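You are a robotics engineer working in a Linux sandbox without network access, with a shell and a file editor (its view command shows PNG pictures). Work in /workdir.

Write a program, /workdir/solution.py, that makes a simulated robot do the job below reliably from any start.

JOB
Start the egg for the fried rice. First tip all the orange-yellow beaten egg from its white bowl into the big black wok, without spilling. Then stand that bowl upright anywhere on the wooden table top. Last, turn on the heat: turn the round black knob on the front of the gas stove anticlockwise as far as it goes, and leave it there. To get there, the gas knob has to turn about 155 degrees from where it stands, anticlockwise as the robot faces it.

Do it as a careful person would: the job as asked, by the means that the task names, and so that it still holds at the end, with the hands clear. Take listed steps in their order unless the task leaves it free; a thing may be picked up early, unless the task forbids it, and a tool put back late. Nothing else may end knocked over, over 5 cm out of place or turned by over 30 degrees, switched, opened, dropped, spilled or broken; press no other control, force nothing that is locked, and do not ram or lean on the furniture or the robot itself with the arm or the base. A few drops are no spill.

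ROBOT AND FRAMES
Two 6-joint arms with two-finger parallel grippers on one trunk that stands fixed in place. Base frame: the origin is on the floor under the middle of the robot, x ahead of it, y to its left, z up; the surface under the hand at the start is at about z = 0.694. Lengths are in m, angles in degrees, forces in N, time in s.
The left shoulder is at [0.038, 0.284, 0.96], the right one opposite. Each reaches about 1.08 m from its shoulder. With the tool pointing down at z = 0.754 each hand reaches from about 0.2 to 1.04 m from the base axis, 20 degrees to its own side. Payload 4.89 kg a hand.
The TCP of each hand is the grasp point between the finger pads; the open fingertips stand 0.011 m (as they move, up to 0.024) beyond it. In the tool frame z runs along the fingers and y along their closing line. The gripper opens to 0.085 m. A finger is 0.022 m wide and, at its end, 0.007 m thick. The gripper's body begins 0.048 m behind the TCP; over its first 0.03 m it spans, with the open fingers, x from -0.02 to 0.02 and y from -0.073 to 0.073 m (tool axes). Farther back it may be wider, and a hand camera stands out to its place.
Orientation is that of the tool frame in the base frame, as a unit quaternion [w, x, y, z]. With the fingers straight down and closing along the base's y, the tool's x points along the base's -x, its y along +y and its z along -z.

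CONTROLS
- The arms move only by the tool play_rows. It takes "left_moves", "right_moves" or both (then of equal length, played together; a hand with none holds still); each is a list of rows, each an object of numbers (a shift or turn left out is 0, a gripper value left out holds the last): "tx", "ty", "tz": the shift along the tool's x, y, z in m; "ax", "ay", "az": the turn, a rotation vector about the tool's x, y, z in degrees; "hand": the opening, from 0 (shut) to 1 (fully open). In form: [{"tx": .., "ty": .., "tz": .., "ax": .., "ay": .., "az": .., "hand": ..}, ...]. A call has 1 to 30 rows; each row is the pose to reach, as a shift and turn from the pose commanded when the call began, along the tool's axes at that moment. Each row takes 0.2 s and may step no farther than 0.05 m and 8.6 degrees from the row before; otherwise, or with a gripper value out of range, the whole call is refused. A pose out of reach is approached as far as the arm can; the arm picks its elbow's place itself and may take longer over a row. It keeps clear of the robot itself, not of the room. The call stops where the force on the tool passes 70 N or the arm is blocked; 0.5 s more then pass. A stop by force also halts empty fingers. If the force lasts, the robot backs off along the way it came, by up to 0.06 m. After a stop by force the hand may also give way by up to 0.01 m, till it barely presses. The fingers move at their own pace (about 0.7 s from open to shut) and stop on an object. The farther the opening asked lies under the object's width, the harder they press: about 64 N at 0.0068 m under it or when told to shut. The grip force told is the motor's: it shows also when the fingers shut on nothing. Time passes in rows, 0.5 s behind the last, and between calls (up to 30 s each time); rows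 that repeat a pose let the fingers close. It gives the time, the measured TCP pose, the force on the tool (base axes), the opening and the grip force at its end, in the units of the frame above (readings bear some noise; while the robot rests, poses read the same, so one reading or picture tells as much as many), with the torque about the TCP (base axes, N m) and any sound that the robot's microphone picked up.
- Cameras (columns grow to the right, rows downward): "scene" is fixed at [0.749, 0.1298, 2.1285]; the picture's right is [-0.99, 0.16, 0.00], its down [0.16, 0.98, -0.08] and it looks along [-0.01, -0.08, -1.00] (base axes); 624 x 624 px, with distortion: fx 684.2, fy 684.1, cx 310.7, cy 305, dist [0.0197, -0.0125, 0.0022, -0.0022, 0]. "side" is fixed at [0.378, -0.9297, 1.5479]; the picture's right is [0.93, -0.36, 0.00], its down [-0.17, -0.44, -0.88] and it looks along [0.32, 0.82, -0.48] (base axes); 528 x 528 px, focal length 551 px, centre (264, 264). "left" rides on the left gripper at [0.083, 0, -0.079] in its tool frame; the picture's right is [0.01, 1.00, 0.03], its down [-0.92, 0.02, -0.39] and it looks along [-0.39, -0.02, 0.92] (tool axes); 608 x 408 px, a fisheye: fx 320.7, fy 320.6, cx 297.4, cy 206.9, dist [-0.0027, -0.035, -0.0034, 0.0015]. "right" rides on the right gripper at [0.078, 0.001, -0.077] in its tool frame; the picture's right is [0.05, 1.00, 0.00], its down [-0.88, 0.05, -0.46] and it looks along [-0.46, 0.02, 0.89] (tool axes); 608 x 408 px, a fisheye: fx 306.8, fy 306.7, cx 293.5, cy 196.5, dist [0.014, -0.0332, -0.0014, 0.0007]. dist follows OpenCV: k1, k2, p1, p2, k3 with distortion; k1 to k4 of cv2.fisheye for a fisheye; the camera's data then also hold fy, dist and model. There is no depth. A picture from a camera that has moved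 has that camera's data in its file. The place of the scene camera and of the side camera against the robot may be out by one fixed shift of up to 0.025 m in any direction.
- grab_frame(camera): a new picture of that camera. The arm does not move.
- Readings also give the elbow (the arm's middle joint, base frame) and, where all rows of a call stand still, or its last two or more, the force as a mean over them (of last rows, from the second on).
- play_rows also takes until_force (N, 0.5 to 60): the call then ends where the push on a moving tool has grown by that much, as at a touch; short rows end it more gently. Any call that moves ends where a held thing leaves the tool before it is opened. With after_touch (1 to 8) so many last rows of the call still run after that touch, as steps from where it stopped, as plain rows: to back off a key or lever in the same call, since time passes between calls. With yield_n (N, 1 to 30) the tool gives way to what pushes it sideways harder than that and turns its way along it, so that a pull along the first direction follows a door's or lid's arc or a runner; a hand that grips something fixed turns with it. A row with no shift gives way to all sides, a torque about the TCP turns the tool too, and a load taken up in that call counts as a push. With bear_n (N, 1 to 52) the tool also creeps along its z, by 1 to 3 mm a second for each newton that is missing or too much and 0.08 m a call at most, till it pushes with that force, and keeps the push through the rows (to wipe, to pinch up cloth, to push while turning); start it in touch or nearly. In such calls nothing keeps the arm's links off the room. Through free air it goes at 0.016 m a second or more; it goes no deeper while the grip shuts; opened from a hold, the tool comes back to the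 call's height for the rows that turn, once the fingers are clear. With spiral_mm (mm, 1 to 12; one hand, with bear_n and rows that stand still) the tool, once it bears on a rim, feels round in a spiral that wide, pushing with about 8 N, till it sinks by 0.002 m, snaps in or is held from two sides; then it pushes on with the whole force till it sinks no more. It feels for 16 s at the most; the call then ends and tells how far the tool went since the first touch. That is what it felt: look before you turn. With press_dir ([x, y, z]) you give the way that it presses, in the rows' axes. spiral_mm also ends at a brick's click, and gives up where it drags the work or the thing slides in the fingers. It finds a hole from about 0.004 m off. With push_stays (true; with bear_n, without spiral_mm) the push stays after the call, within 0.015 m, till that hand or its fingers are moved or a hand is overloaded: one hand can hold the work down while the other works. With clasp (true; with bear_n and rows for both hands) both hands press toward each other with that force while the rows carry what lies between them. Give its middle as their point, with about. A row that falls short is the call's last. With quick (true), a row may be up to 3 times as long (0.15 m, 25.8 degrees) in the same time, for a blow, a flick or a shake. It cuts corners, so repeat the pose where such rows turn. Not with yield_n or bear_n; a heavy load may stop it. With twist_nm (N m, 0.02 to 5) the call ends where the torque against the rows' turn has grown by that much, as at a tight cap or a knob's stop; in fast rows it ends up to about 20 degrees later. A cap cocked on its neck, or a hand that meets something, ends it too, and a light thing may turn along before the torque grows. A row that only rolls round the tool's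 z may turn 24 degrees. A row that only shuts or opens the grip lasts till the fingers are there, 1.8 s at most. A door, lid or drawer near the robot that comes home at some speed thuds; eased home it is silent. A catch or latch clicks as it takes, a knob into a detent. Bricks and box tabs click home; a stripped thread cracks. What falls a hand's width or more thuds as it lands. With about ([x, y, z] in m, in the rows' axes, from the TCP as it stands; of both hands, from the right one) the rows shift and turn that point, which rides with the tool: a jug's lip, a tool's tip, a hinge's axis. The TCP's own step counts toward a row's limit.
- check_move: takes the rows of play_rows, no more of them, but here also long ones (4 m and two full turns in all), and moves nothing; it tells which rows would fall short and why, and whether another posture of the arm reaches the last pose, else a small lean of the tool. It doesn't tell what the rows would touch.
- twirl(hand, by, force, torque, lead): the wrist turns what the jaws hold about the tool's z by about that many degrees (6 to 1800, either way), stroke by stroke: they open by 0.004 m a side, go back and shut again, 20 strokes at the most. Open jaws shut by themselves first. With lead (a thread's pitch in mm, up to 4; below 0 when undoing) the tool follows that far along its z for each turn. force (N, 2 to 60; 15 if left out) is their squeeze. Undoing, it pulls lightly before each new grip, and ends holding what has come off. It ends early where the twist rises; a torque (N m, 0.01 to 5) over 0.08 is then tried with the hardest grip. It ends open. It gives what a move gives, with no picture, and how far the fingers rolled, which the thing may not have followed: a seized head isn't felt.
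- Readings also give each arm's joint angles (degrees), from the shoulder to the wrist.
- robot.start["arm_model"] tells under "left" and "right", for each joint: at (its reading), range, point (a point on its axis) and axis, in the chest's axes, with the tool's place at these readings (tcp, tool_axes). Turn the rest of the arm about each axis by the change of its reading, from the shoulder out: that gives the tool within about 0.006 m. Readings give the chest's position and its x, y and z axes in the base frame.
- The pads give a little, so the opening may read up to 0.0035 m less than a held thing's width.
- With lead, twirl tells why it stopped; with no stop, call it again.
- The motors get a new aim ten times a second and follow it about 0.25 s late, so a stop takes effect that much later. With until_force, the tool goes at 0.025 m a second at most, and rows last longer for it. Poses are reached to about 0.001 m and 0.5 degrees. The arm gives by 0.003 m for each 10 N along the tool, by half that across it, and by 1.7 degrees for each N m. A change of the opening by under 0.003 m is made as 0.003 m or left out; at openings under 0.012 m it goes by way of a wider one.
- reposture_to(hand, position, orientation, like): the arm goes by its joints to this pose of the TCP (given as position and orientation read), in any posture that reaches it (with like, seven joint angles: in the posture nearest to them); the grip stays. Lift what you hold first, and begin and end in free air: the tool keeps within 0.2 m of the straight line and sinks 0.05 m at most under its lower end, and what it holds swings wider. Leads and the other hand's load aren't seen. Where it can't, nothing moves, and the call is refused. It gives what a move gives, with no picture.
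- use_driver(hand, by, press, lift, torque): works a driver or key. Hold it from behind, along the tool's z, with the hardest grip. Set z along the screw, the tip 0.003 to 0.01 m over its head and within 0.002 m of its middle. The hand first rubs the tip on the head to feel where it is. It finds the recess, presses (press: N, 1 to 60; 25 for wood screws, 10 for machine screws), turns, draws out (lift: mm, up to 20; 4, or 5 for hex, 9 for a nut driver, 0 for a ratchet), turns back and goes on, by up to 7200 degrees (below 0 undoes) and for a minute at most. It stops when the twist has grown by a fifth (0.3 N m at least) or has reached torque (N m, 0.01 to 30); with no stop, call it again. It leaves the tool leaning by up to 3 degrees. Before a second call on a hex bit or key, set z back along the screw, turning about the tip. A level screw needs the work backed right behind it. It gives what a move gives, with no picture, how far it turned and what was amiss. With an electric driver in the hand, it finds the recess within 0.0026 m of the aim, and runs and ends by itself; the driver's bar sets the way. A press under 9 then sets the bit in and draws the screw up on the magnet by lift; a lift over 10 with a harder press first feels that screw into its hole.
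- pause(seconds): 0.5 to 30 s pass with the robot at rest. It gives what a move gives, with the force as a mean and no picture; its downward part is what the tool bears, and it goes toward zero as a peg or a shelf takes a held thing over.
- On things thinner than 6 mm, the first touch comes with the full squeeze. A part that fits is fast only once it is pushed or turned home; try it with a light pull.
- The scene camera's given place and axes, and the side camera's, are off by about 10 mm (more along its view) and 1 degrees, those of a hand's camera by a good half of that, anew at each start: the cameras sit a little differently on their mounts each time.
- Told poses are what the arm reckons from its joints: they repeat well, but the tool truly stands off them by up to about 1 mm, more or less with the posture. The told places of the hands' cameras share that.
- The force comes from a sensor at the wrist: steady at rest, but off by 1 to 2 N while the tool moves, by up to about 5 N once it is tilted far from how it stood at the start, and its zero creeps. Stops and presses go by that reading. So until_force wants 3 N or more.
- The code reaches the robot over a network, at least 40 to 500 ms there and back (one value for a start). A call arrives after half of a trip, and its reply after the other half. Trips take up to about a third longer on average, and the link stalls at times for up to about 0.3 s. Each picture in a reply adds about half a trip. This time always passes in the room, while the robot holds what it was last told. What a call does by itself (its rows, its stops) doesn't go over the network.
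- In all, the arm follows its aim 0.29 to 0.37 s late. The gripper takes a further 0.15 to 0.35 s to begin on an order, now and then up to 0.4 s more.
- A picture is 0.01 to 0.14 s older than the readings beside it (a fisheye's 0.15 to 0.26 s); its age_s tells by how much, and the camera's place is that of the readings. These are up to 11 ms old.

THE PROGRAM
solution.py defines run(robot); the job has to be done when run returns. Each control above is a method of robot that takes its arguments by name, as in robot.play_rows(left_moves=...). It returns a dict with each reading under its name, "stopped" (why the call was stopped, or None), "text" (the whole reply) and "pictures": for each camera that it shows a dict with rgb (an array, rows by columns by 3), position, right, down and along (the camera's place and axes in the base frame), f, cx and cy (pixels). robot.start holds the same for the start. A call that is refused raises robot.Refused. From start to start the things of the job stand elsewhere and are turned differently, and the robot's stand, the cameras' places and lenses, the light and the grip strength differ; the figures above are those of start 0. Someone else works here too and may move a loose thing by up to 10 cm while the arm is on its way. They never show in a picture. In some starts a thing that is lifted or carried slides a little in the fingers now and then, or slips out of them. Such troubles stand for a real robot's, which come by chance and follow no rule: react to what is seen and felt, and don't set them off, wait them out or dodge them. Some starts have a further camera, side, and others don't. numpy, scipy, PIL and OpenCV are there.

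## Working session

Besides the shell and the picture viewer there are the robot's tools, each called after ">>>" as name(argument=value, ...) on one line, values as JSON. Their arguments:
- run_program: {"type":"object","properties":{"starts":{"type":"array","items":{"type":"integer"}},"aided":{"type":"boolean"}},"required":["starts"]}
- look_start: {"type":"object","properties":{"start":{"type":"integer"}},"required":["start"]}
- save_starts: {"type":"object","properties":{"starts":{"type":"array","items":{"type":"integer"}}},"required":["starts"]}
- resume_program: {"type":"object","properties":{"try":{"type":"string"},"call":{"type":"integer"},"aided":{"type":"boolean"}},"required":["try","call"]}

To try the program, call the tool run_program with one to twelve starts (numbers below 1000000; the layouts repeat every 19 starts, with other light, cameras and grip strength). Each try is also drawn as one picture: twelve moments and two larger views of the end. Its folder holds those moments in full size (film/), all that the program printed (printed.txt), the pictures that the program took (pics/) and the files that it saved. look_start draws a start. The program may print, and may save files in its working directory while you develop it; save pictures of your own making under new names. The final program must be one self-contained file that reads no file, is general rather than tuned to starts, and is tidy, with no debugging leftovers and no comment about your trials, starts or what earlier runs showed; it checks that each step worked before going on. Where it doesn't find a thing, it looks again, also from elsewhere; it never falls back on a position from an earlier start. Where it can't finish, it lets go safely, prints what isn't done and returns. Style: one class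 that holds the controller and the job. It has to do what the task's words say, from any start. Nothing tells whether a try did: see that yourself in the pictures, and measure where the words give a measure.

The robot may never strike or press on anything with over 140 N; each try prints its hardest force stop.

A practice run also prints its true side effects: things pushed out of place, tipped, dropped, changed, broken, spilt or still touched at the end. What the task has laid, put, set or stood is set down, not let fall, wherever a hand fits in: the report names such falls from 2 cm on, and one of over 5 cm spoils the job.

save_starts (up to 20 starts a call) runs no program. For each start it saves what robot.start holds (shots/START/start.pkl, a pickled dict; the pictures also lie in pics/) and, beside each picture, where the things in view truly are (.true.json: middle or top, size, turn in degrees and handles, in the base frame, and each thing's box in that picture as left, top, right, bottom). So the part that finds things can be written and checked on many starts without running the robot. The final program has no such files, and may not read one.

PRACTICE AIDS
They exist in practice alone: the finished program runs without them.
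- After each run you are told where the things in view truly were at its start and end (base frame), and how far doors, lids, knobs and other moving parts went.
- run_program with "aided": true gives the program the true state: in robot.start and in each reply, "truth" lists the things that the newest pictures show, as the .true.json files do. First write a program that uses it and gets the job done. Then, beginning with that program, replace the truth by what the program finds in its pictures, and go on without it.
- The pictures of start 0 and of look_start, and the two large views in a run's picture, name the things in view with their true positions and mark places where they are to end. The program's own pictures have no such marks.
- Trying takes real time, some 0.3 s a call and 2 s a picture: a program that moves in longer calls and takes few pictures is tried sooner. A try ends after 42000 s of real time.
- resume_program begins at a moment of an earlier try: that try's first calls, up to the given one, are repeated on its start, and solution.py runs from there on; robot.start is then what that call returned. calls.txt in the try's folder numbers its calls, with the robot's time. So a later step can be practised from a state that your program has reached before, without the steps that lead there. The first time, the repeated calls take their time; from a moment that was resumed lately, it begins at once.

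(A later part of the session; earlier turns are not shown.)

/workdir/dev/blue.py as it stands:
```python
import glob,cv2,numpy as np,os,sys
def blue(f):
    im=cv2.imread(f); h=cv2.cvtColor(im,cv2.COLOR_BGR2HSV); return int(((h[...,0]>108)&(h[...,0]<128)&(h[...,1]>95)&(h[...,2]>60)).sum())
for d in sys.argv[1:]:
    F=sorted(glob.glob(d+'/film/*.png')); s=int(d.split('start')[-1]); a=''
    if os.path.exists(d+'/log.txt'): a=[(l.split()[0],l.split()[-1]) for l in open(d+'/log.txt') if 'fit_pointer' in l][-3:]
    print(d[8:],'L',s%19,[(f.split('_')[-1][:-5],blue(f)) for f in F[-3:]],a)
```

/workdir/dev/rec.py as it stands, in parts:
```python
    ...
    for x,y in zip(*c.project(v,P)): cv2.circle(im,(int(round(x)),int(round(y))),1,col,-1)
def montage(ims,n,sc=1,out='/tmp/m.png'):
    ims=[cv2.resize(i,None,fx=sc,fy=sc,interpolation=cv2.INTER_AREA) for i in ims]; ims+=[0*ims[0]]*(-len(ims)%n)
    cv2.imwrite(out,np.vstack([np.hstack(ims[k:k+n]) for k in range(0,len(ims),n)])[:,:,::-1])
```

>>> run_program(starts=[212,213,214,215,216,217,218,1001,20002,300003,4004,50005])

```text
start 212: the program ran to its end; ended at 244 s after 101 calls; force stops 0; side effects: none; picture: runs/021_start212/film.png
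truly, at the start (base frame, m): white egg bowl middle [0.578, 0.399, 0.727], turned 92.0 degrees; wok middle [0.877, -0.115, 0.876], turned -97.0 degrees; gas knob middle [0.639, -0.154, 0.741], turned to 0.0 degrees (shut 0.0, open 160.0)
truly, at the end (base frame, m): white egg bowl middle [0.603, 0.381, 0.727], turned 92.0 degrees; wok middle [0.877, -0.115, 0.876], turned -97.0 degrees; gas knob middle [0.639, -0.154, 0.741], turned to 160.0 degrees (shut 0.0, open 160.0)
truly, parts that move: gas knob turns from 0 (shut) to 160 (open) degrees: 0 at the start, 0 to 160 on the way, 160 at the end; cartridge bay lid turns from 0 (shut) to 105 (open) degrees: -0 at the start, -0 to -0 on the way, -0 at the end; cartridge lock slider slides from 0 (shut) to 22 (open) mm: 21.9 at the start, 21.3 to 21.9 on the way, 21.3 at the end; dial turns from 0 (shut) to 355 (open) degrees: 0 at the start, 0 to 0 on the way, 0 at the end
The egg is in the wok, the bowl is on the table, and the knob is at its stop.

start 213: the program ran to its end; ended at 251 s after 100 calls; force stops 0; side effects: none; picture: runs/021_start213/film.png
truly, at the start (base frame, m): white egg bowl middle [0.488, 0.112, 0.828], turned -177.0 degrees; wok middle [0.907, -0.134, 0.998], turned -95.0 degrees; gas knob middle [0.638, -0.188, 0.845], turned to 0.0 degrees (shut 0.0, open 160.0)
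truly, at the end (base frame, m): white egg bowl middle [0.487, 0.112, 0.828], turned -172.0 degrees; wok middle [0.907, -0.134, 0.998], turned -95.0 degrees; gas knob middle [0.638, -0.188, 0.845], turned to 160.0 degrees (shut 0.0, open 160.0)
truly, parts that move: gas knob turns from 0 (shut) to 160 (open) degrees: 0 at the start, 0 to 160 on the way, 160 at the end; cartridge bay lid turns from 0 (shut) to 105 (open) degrees: -0 at the start, -0 to -0 on the way, -0 at the end; cartridge lock slider slides from 0 (shut) to 25 (open) mm: 24.7 at the start, 23.6 to 24.7 on the way, 23.6 at the end; dial turns from 0 (shut) to 355 (open) degrees: 0 at the start, 0 to 0 on the way, 0 at the end
The egg is in the wok, the bowl is on the table, and the knob is at its stop.

start 214: the program ran to its end; ended at 235 s after 102 calls; force stops 0; side effects: none; picture: runs/021_start214/film.png
truly, at the start (base frame, m): white egg bowl middle [0.425, 0.451, 0.843], turned -120.0 degrees; wok middle [0.854, -0.128, 1.016], turned -93.0 degrees; gas knob middle [0.583, -0.194, 0.86], turned to 0.0 degrees (shut 0.0, open 160.0)
truly, at the end (base frame, m): white egg bowl middle [0.463, 0.296, 0.843], turned -151.0 degrees; wok middle [0.854, -0.128, 1.016], turned -93.0 degrees; gas knob middle [0.582, -0.193, 0.86], turned to 160.0 degrees (shut 0.0, open 160.0)
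truly, parts that move: gas knob turns from 0 (shut) to 160 (open) degrees: 0 at the start, 0 to 160 on the way, 160 at the end; cartridge bay lid turns from 0 (shut) to 105 (open) degrees: -0 at the start, -0 to -0 on the way, -0 at the end; cartridge lock slider slides from 0 (shut) to 26 (open) mm: 25.8 at the start, 25.8 to 25.8 on the way, 25.8 at the end; dial turns from 0 (shut) to 355 (open) degrees: 0 at the start, 0 to 0 on the way, 0 at the end
The egg is in the wok, the bowl is on the table, and the knob is at its stop.

start 215: the program ran to its end; ended at 252 s after 100 calls; force stops 0; side effects: none; picture: runs/021_start215/film.png
truly, at the start (base frame, m): white egg bowl middle [0.553, 0.2, 0.754], turned 105.0 degrees; wok middle [0.905, -0.081, 0.909], turned -93.0 degrees; gas knob middle [0.66, -0.138, 0.769], turned to 0.0 degrees (shut 0.0, open 160.0)
truly, at the end (base frame, m): white egg bowl middle [0.536, 0.165, 0.754], turned 99.0 degrees; wok middle [0.905, -0.081, 0.909], turned -93.0 degrees; gas knob middle [0.66, -0.138, 0.769], turned to 160.0 degrees (shut 0.0, open 160.0)
truly, parts that move: gas knob turns from 0 (shut) to 160 (open) degrees: 0 at the start, 0 to 160 on the way, 160 at the end; cartridge bay lid turns from 0 (shut) to 105 (open) degrees: -0 at the start, -0 to -0 on the way, -0 at the end; cartridge lock slider slides from 0 (shut) to 23 (open) mm: 22.9 at the start, 22.4 to 22.9 on the way, 22.4 at the end; dial turns from 0 (shut) to 355 (open) degrees: 0 at the start, 0 to 0 on the way, 0 at the end
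The egg is in the wok, the bowl is on the table, and the knob is at its stop.

start 216: the program ran to its end; ended at 237 s after 100 calls; force stops 0; side effects: none; picture: runs/021_start216/film.png
truly, at the start (base frame, m): white egg bowl middle [0.417, 0.126, 0.814], turned 104.0 degrees; wok middle [0.895, -0.049, 0.981], turned -91.0 degrees; gas knob middle [0.634, -0.122, 0.83], turned to 0.0 degrees (shut 0.0, open 160.0)
truly, at the end (base frame, m): white egg bowl middle [0.492, 0.134, 0.814], turned 73.0 degrees; wok middle [0.895, -0.05, 0.981], turned -90.0 degrees; gas knob middle [0.635, -0.123, 0.83], turned to 160.0 degrees (shut 0.0, open 160.0)
truly, parts that move: gas knob turns from 0 (shut) to 160 (open) degrees: 0 at the start, 0 to 160 on the way, 160 at the end; cartridge bay lid turns from 0 (shut) to 105 (open) degrees: -0 at the start, -0 to -0 on the way, -0 at the end; cartridge lock slider slides from 0 (shut) to 25 (open) mm: 25 at the start, 24.8 to 25 on the way, 24.8 at the end; dial turns from 0 (shut) to 355 (open) degrees: 0 at the start, 0 to 0 on the way, 0 at the end
The egg is in the wok, the bowl is on the table, and the knob is at its stop.

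start 217: the program ran to its end; ended at 274 s after 100 calls; force stops 0; side effects: none; picture: runs/021_start217/film.png
truly, at the start (base frame, m): white egg bowl middle [0.528, 0.452, 0.809], turned -127.0 degrees; wok middle [0.972, -0.085, 0.974], turned -95.0 degrees; gas knob middle [0.712, -0.136, 0.825], turned to 0.0 degrees (shut 0.0, open 160.0)
truly, at the end (base frame, m): white egg bowl middle [0.63, 0.16, 0.809], turned 166.0 degrees; wok middle [0.972, -0.085, 0.974], turned -95.0 degrees; gas knob middle [0.711, -0.136, 0.825], turned to 160.0 degrees (shut 0.0, open 160.0)
truly, parts that move: gas knob turns from 0 (shut) to 160 (open) degrees: 0 at the start, 0 to 160 on the way, 160 at the end; cartridge bay lid turns from 0 (shut) to 105 (open) degrees: -0 at the start, -0 to -0 on the way, -0 at the end; cartridge lock slider slides from 0 (shut) to 25 (open) mm: 23.6 at the start, 21.3 to 23.6 on the way, 21.3 at the end; dial turns from 0 (shut) to 355 (open) degrees: 0 at the start, 0 to 0 on the way, 0 at the end
The egg is in the wok, the bowl is on the table, and the knob is at its stop.

start 218: the program ran to its end; ended at 252 s after 100 calls; force stops 0; side effects: none; picture: runs/021_start218/film.png
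truly, at the start (base frame, m): white egg bowl middle [0.453, 0.094, 0.742], turned 128.0 degrees; wok middle [0.897, 0.045, 0.893], turned -86.0 degrees; gas knob middle [0.668, -0.038, 0.757], turned to 0.0 degrees (shut 0.0, open 160.0)
truly, at the end (base frame, m): white egg bowl middle [0.49, 0.199, 0.742], turned 119.0 degrees; wok middle [0.897, 0.045, 0.893], turned -86.0 degrees; gas knob middle [0.668, -0.038, 0.757], turned to 160.0 degrees (shut 0.0, open 160.0)
truly, parts that move: gas knob turns from 0 (shut) to 160 (open) degrees: 0 at the start, 0 to 160 on the way, 160 at the end; cartridge bay lid turns from 0 (shut) to 105 (open) degrees: -0 at the start, -0 to -0 on the way, -0 at the end; cartridge lock slider slides from 0 (shut) to 23 (open) mm: 22.5 at the start, 22.3 to 22.5 on the way, 22.3 at the end; dial turns from 0 (shut) to 355 (open) degrees: 0 at the start, 0 to 0 on the way, 0 at the end
The egg is in the wok, the bowl is on the table, and the knob is at its stop.

start 1001: the program ran to its end; ended at 242 s after 99 calls; force stops 0; side effects: none; picture: runs/021_start1001/film.png
truly, at the start (base frame, m): white egg bowl middle [0.721, 0.153, 0.719], turned -83.0 degrees; wok middle [0.914, -0.153, 0.868], turned -130.0 degrees; gas knob middle [0.695, -0.057, 0.734], turned to 0.0 degrees (shut 0.0, open 160.0)
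truly, at the end (base frame, m): white egg bowl middle [0.762, 0.211, 0.719], turned -83.0 degrees; wok middle [0.914, -0.154, 0.868], turned -130.0 degrees; wooden table top [0.772, -0.053, 0.691], turned -130.0 degrees; gas knob middle [0.695, -0.057, 0.734], turned to 159.9 degrees (shut 0.0, open 160.0); light switch rocker middle [0.377, -0.593, 1.239], turned to 7.0 degrees (shut -7.0, open 7.0)
truly, parts that move: gas knob turns from 0 (shut) to 160 (open) degrees: 0 at the start, 0 to 160 on the way, 159.9 at the end; cartridge bay lid turns from 0 (shut) to 105 (open) degrees: -0 at the start, -0 to -0 on the way, -0 at the end; dial turns from 0 (shut) to 355 (open) degrees: 0 at the start, 0 to 0 on the way, 0 at the end; cartridge lock slider slides from 0 (shut) to 22 (open) mm: 21.3 at the start, 19.5 to 21.3 on the way, 19.5 at the end; light switch rocker turns from -7 (shut) to 7 (open) degrees: 7 at the start, 7 to 7 on the way, 7 at the end
The egg is in the wok, the bowl is on the table, and the knob is at its stop.

start 20002: the program ran to its end; ended at 224 s after 100 calls; force stops 0; side effects: none; picture: runs/021_start20002/film.png
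truly, at the start (base frame, m): white egg bowl middle [0.434, 0.2, 0.729], turned 1.0 degrees; wok middle [0.855, 0.009, 0.879], turned -88.0 degrees; gas knob middle [0.626, -0.066, 0.744], turned to 0.0 degrees (shut 0.0, open 160.0)
truly, at the end (base frame, m): white egg bowl middle [0.477, 0.18, 0.729], turned -31.0 degrees; wok middle [0.855, 0.009, 0.879], turned -88.0 degrees; gas knob middle [0.626, -0.066, 0.744], turned to 160.0 degrees (shut 0.0, open 160.0)
truly, parts that move: gas knob turns from 0 (shut) to 160 (open) degrees: 0 at the start, 0 to 160 on the way, 160 at the end; cartridge bay lid turns from 0 (shut) to 105 (open) degrees: -0 at the start, -0 to -0 on the way, -0 at the end; cartridge lock slider slides from 0 (shut) to 22 (open) mm: 21.1 at the start, 19.7 to 21.1 on the way, 19.7 at the end; dial turns from 0 (shut) to 355 (open) degrees: 0 at the start, 0 to 0 on the way, 0 at the end
The egg is in the wok, the bowl is on the table, and the knob is at its stop.

start 300003: the program ran to its end; ended at 241 s after 101 calls; force stops 0; side effects: none; picture: runs/021_start300003/film.png
truly, at the start (base frame, m): white egg bowl middle [0.542, 0.243, 0.729], turned -34.0 degrees; wok middle [0.964, -0.078, 0.881], turned -96.0 degrees; gas knob middle [0.723, -0.123, 0.743], turned to 0.0 degrees (shut 0.0, open 160.0)
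truly, at the end (base frame, m): white egg bowl middle [0.568, 0.234, 0.729], turned -40.0 degrees; wok middle [0.964, -0.079, 0.88], turned -96.0 degrees; gas knob middle [0.723, -0.123, 0.743], turned to 160.0 degrees (shut 0.0, open 160.0)
truly, parts that move: gas knob turns from 0 (shut) to 160 (open) degrees: 0 at the start, 0 to 160 on the way, 160 at the end; cartridge bay lid turns from 0 (shut) to 105 (open) degrees: -0 at the start, -0 to -0 on the way, -0 at the end; cartridge lock slider slides from 0 (shut) to 23 (open) mm: 21.4 at the start, 19.6 to 21.4 on the way, 19.6 at the end; dial turns from 0 (shut) to 355 (open) degrees: 0 at the start, 0 to 0 on the way, 0 at the end
The egg is in the wok, the bowl is on the table, and the knob is at its stop.

start 4004: the program ran to its end; ended at 231 s after 100 calls; force stops 0; side effects: none; picture: runs/021_start4004/film.png
truly, at the start (base frame, m): white egg bowl middle [0.434, 0.2, 0.729], turned 1.0 degrees; wok middle [0.855, 0.009, 0.879], turned -88.0 degrees; gas knob middle [0.626, -0.066, 0.744], turned to 0.0 degrees (shut 0.0, open 160.0)
truly, at the end (base frame, m): white egg bowl middle [0.487, 0.172, 0.729], turned -31.0 degrees; wok middle [0.855, 0.009, 0.879], turned -88.0 degrees; gas knob middle [0.626, -0.066, 0.744], turned to 160.0 degrees (shut 0.0, open 160.0)
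truly, parts that move: gas knob turns from 0 (shut) to 160 (open) degrees: 0 at the start, 0 to 160 on the way, 160 at the end; cartridge bay lid turns from 0 (shut) to 105 (open) degrees: -0 at the start, -0 to -0 on the way, -0 at the end; cartridge lock slider slides from 0 (shut) to 22 (open) mm: 22.2 at the start, 22 to 22.2 on the way, 22 at the end; dial turns from 0 (shut) to 355 (open) degrees: 0 at the start, 0 to 0 on the way, 0 at the end
The egg is in the wok, the bowl is on the table, and the knob is at its stop.

start 50005: the program ran to its end; ended at 250 s after 101 calls; force stops 0; side effects: none; picture: runs/021_start50005/film.png
truly, at the start (base frame, m): white egg bowl middle [0.466, 0.212, 0.743], turned 54.0 degrees; wok middle [0.873, 0.092, 0.896], turned -83.0 degrees; gas knob middle [0.644, -0.004, 0.757], turned to 0.0 degrees (shut 0.0, open 160.0)
truly, at the end (base frame, m): white egg bowl middle [0.465, 0.224, 0.743], turned 63.0 degrees; wok middle [0.873, 0.092, 0.896], turned -83.0 degrees; gas knob middle [0.644, -0.004, 0.757], turned to 160.0 degrees (shut 0.0, open 160.0)
truly, parts that move: gas knob turns from 0 (shut) to 160 (open) degrees: 0 at the start, 0 to 160 on the way, 160 at the end; cartridge bay lid turns from 0 (shut) to 105 (open) degrees: -0 at the start, -0 to -0 on the way, -0 at the end; cartridge lock slider slides from 0 (shut) to 23 (open) mm: 22.9 at the start, 22.9 to 22.9 on the way, 22.9 at the end; dial turns from 0 (shut) to 355 (open) degrees: 0 at the start, 0 to 0 on the way, 0 at the end
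The egg is in the wok, the bowl is on the table, and the knob is at its stop.
```

```bash
cd /workdir/dev && cat > ends.py <<'E'
import sys,glob,cv2,numpy as np
ims=[]
for d in sys.argv[1:]:
    f=cv2.imread(sorted(glob.glob(d+'/film/*.png'))[-1]); h,w=f.shape[:2]; im=cv2.resize(f[:,(w-h)//2:(w+h)//2],(380,380),interpolation=cv2.INTER_AREA); cv2.putText(im,d.split('start')[-1],(5,25),0,.8,(0,255,0),2); ims.append(im)
ims+=[0*ims[0]]*(-len(ims)%4)
cv2.imwrite('/tmp/m.png',np.vstack([np.hstack(ims[k:k+4]) for k in range(0,len(ims),4)]))
E
python ends.py ../runs/021_*; python blue.py ../runs/018_* ../runs/021_* | awk '{printf "%s:%s ",$1,$(NF-0)}' | tr -d ')]'; cmp ../solution.py ../runs/021_start212/solution.py && echo same; grep -n "open(\|pickle\|truth\|dbg" ../solution.py
```

```text
018_start200:107 018_start201:175 018_start202:0 018_start203:0 018_start204:0 018_start205:162 018_start206:0 018_start207:99 018_start208:0 018_start209:0 018_start210:192 018_start211:175 021_start1001:0 021_start20002:0 021_start212:230 021_start213:2 021_start214:192 021_start215:88 021_start216:93 021_start217:0 021_start218:0 021_start300003:0 021_start4004:155 021_start50005:8 same
```

View /tmp/m.png

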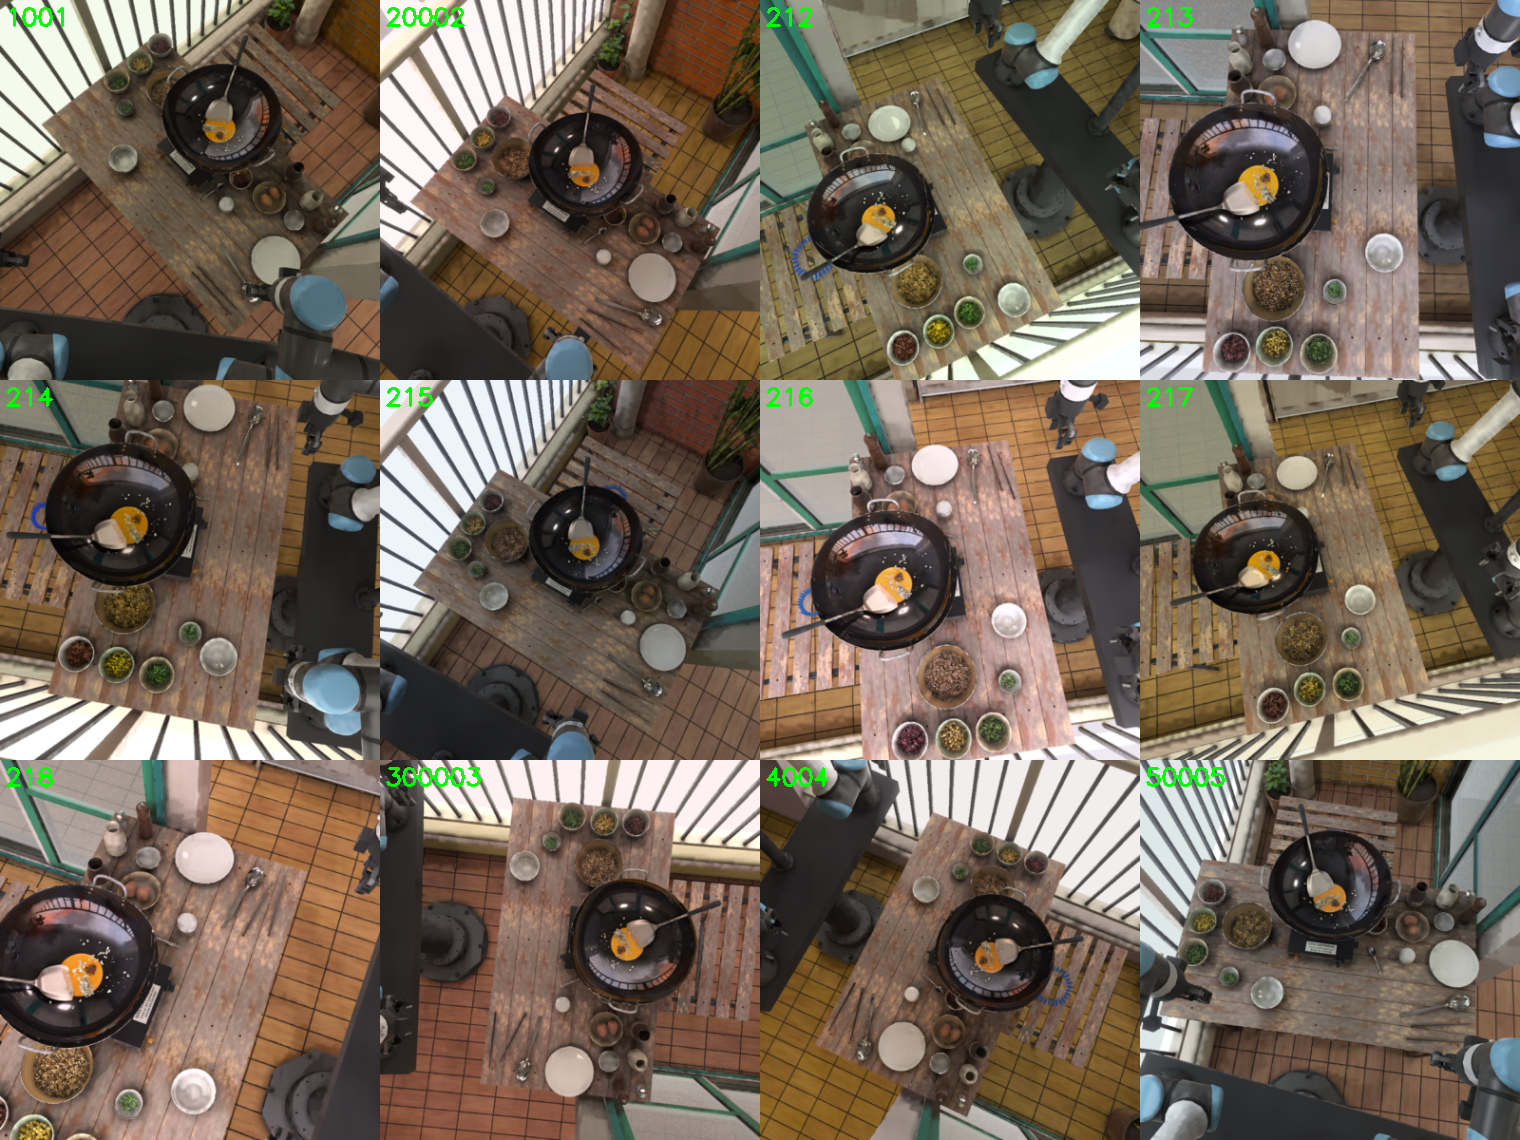

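```bash
cd /workdir && cmp solution.py dev/final_v1.py && echo identical; python3 -m py_compile solution.py && echo compiles; wc -l solution.py; grep -nE "^class |^def |^import |^from " solution.py; grep -nEi "open\(|imwrite|imread|pickle|truth|\.save\(|debug|TODO" solution.py; ls -d runs/02* | head -40
```

```text
identical
compiles
1110 solution.py
6:import itertools
7:from types import SimpleNamespace
9:import cv2
10:import numpy as np
11:from scipy import ndimage
12:from scipy.optimize import least_squares
13:from scipy.spatial import ConvexHull
14:from scipy.spatial.transform import Rotation, Slerp
19:class EggCook:
1109:def run(robot):
runs/020_start202
runs/020_start206
runs/020_start208
runs/020_start209
runs/021_start1001
runs/021_start20002
runs/021_start212
runs/021_start213
runs/021_start214
runs/021_start215
runs/021_start216
runs/021_start217
runs/021_start218
runs/021_start300003
runs/021_start4004
runs/021_start50005
```

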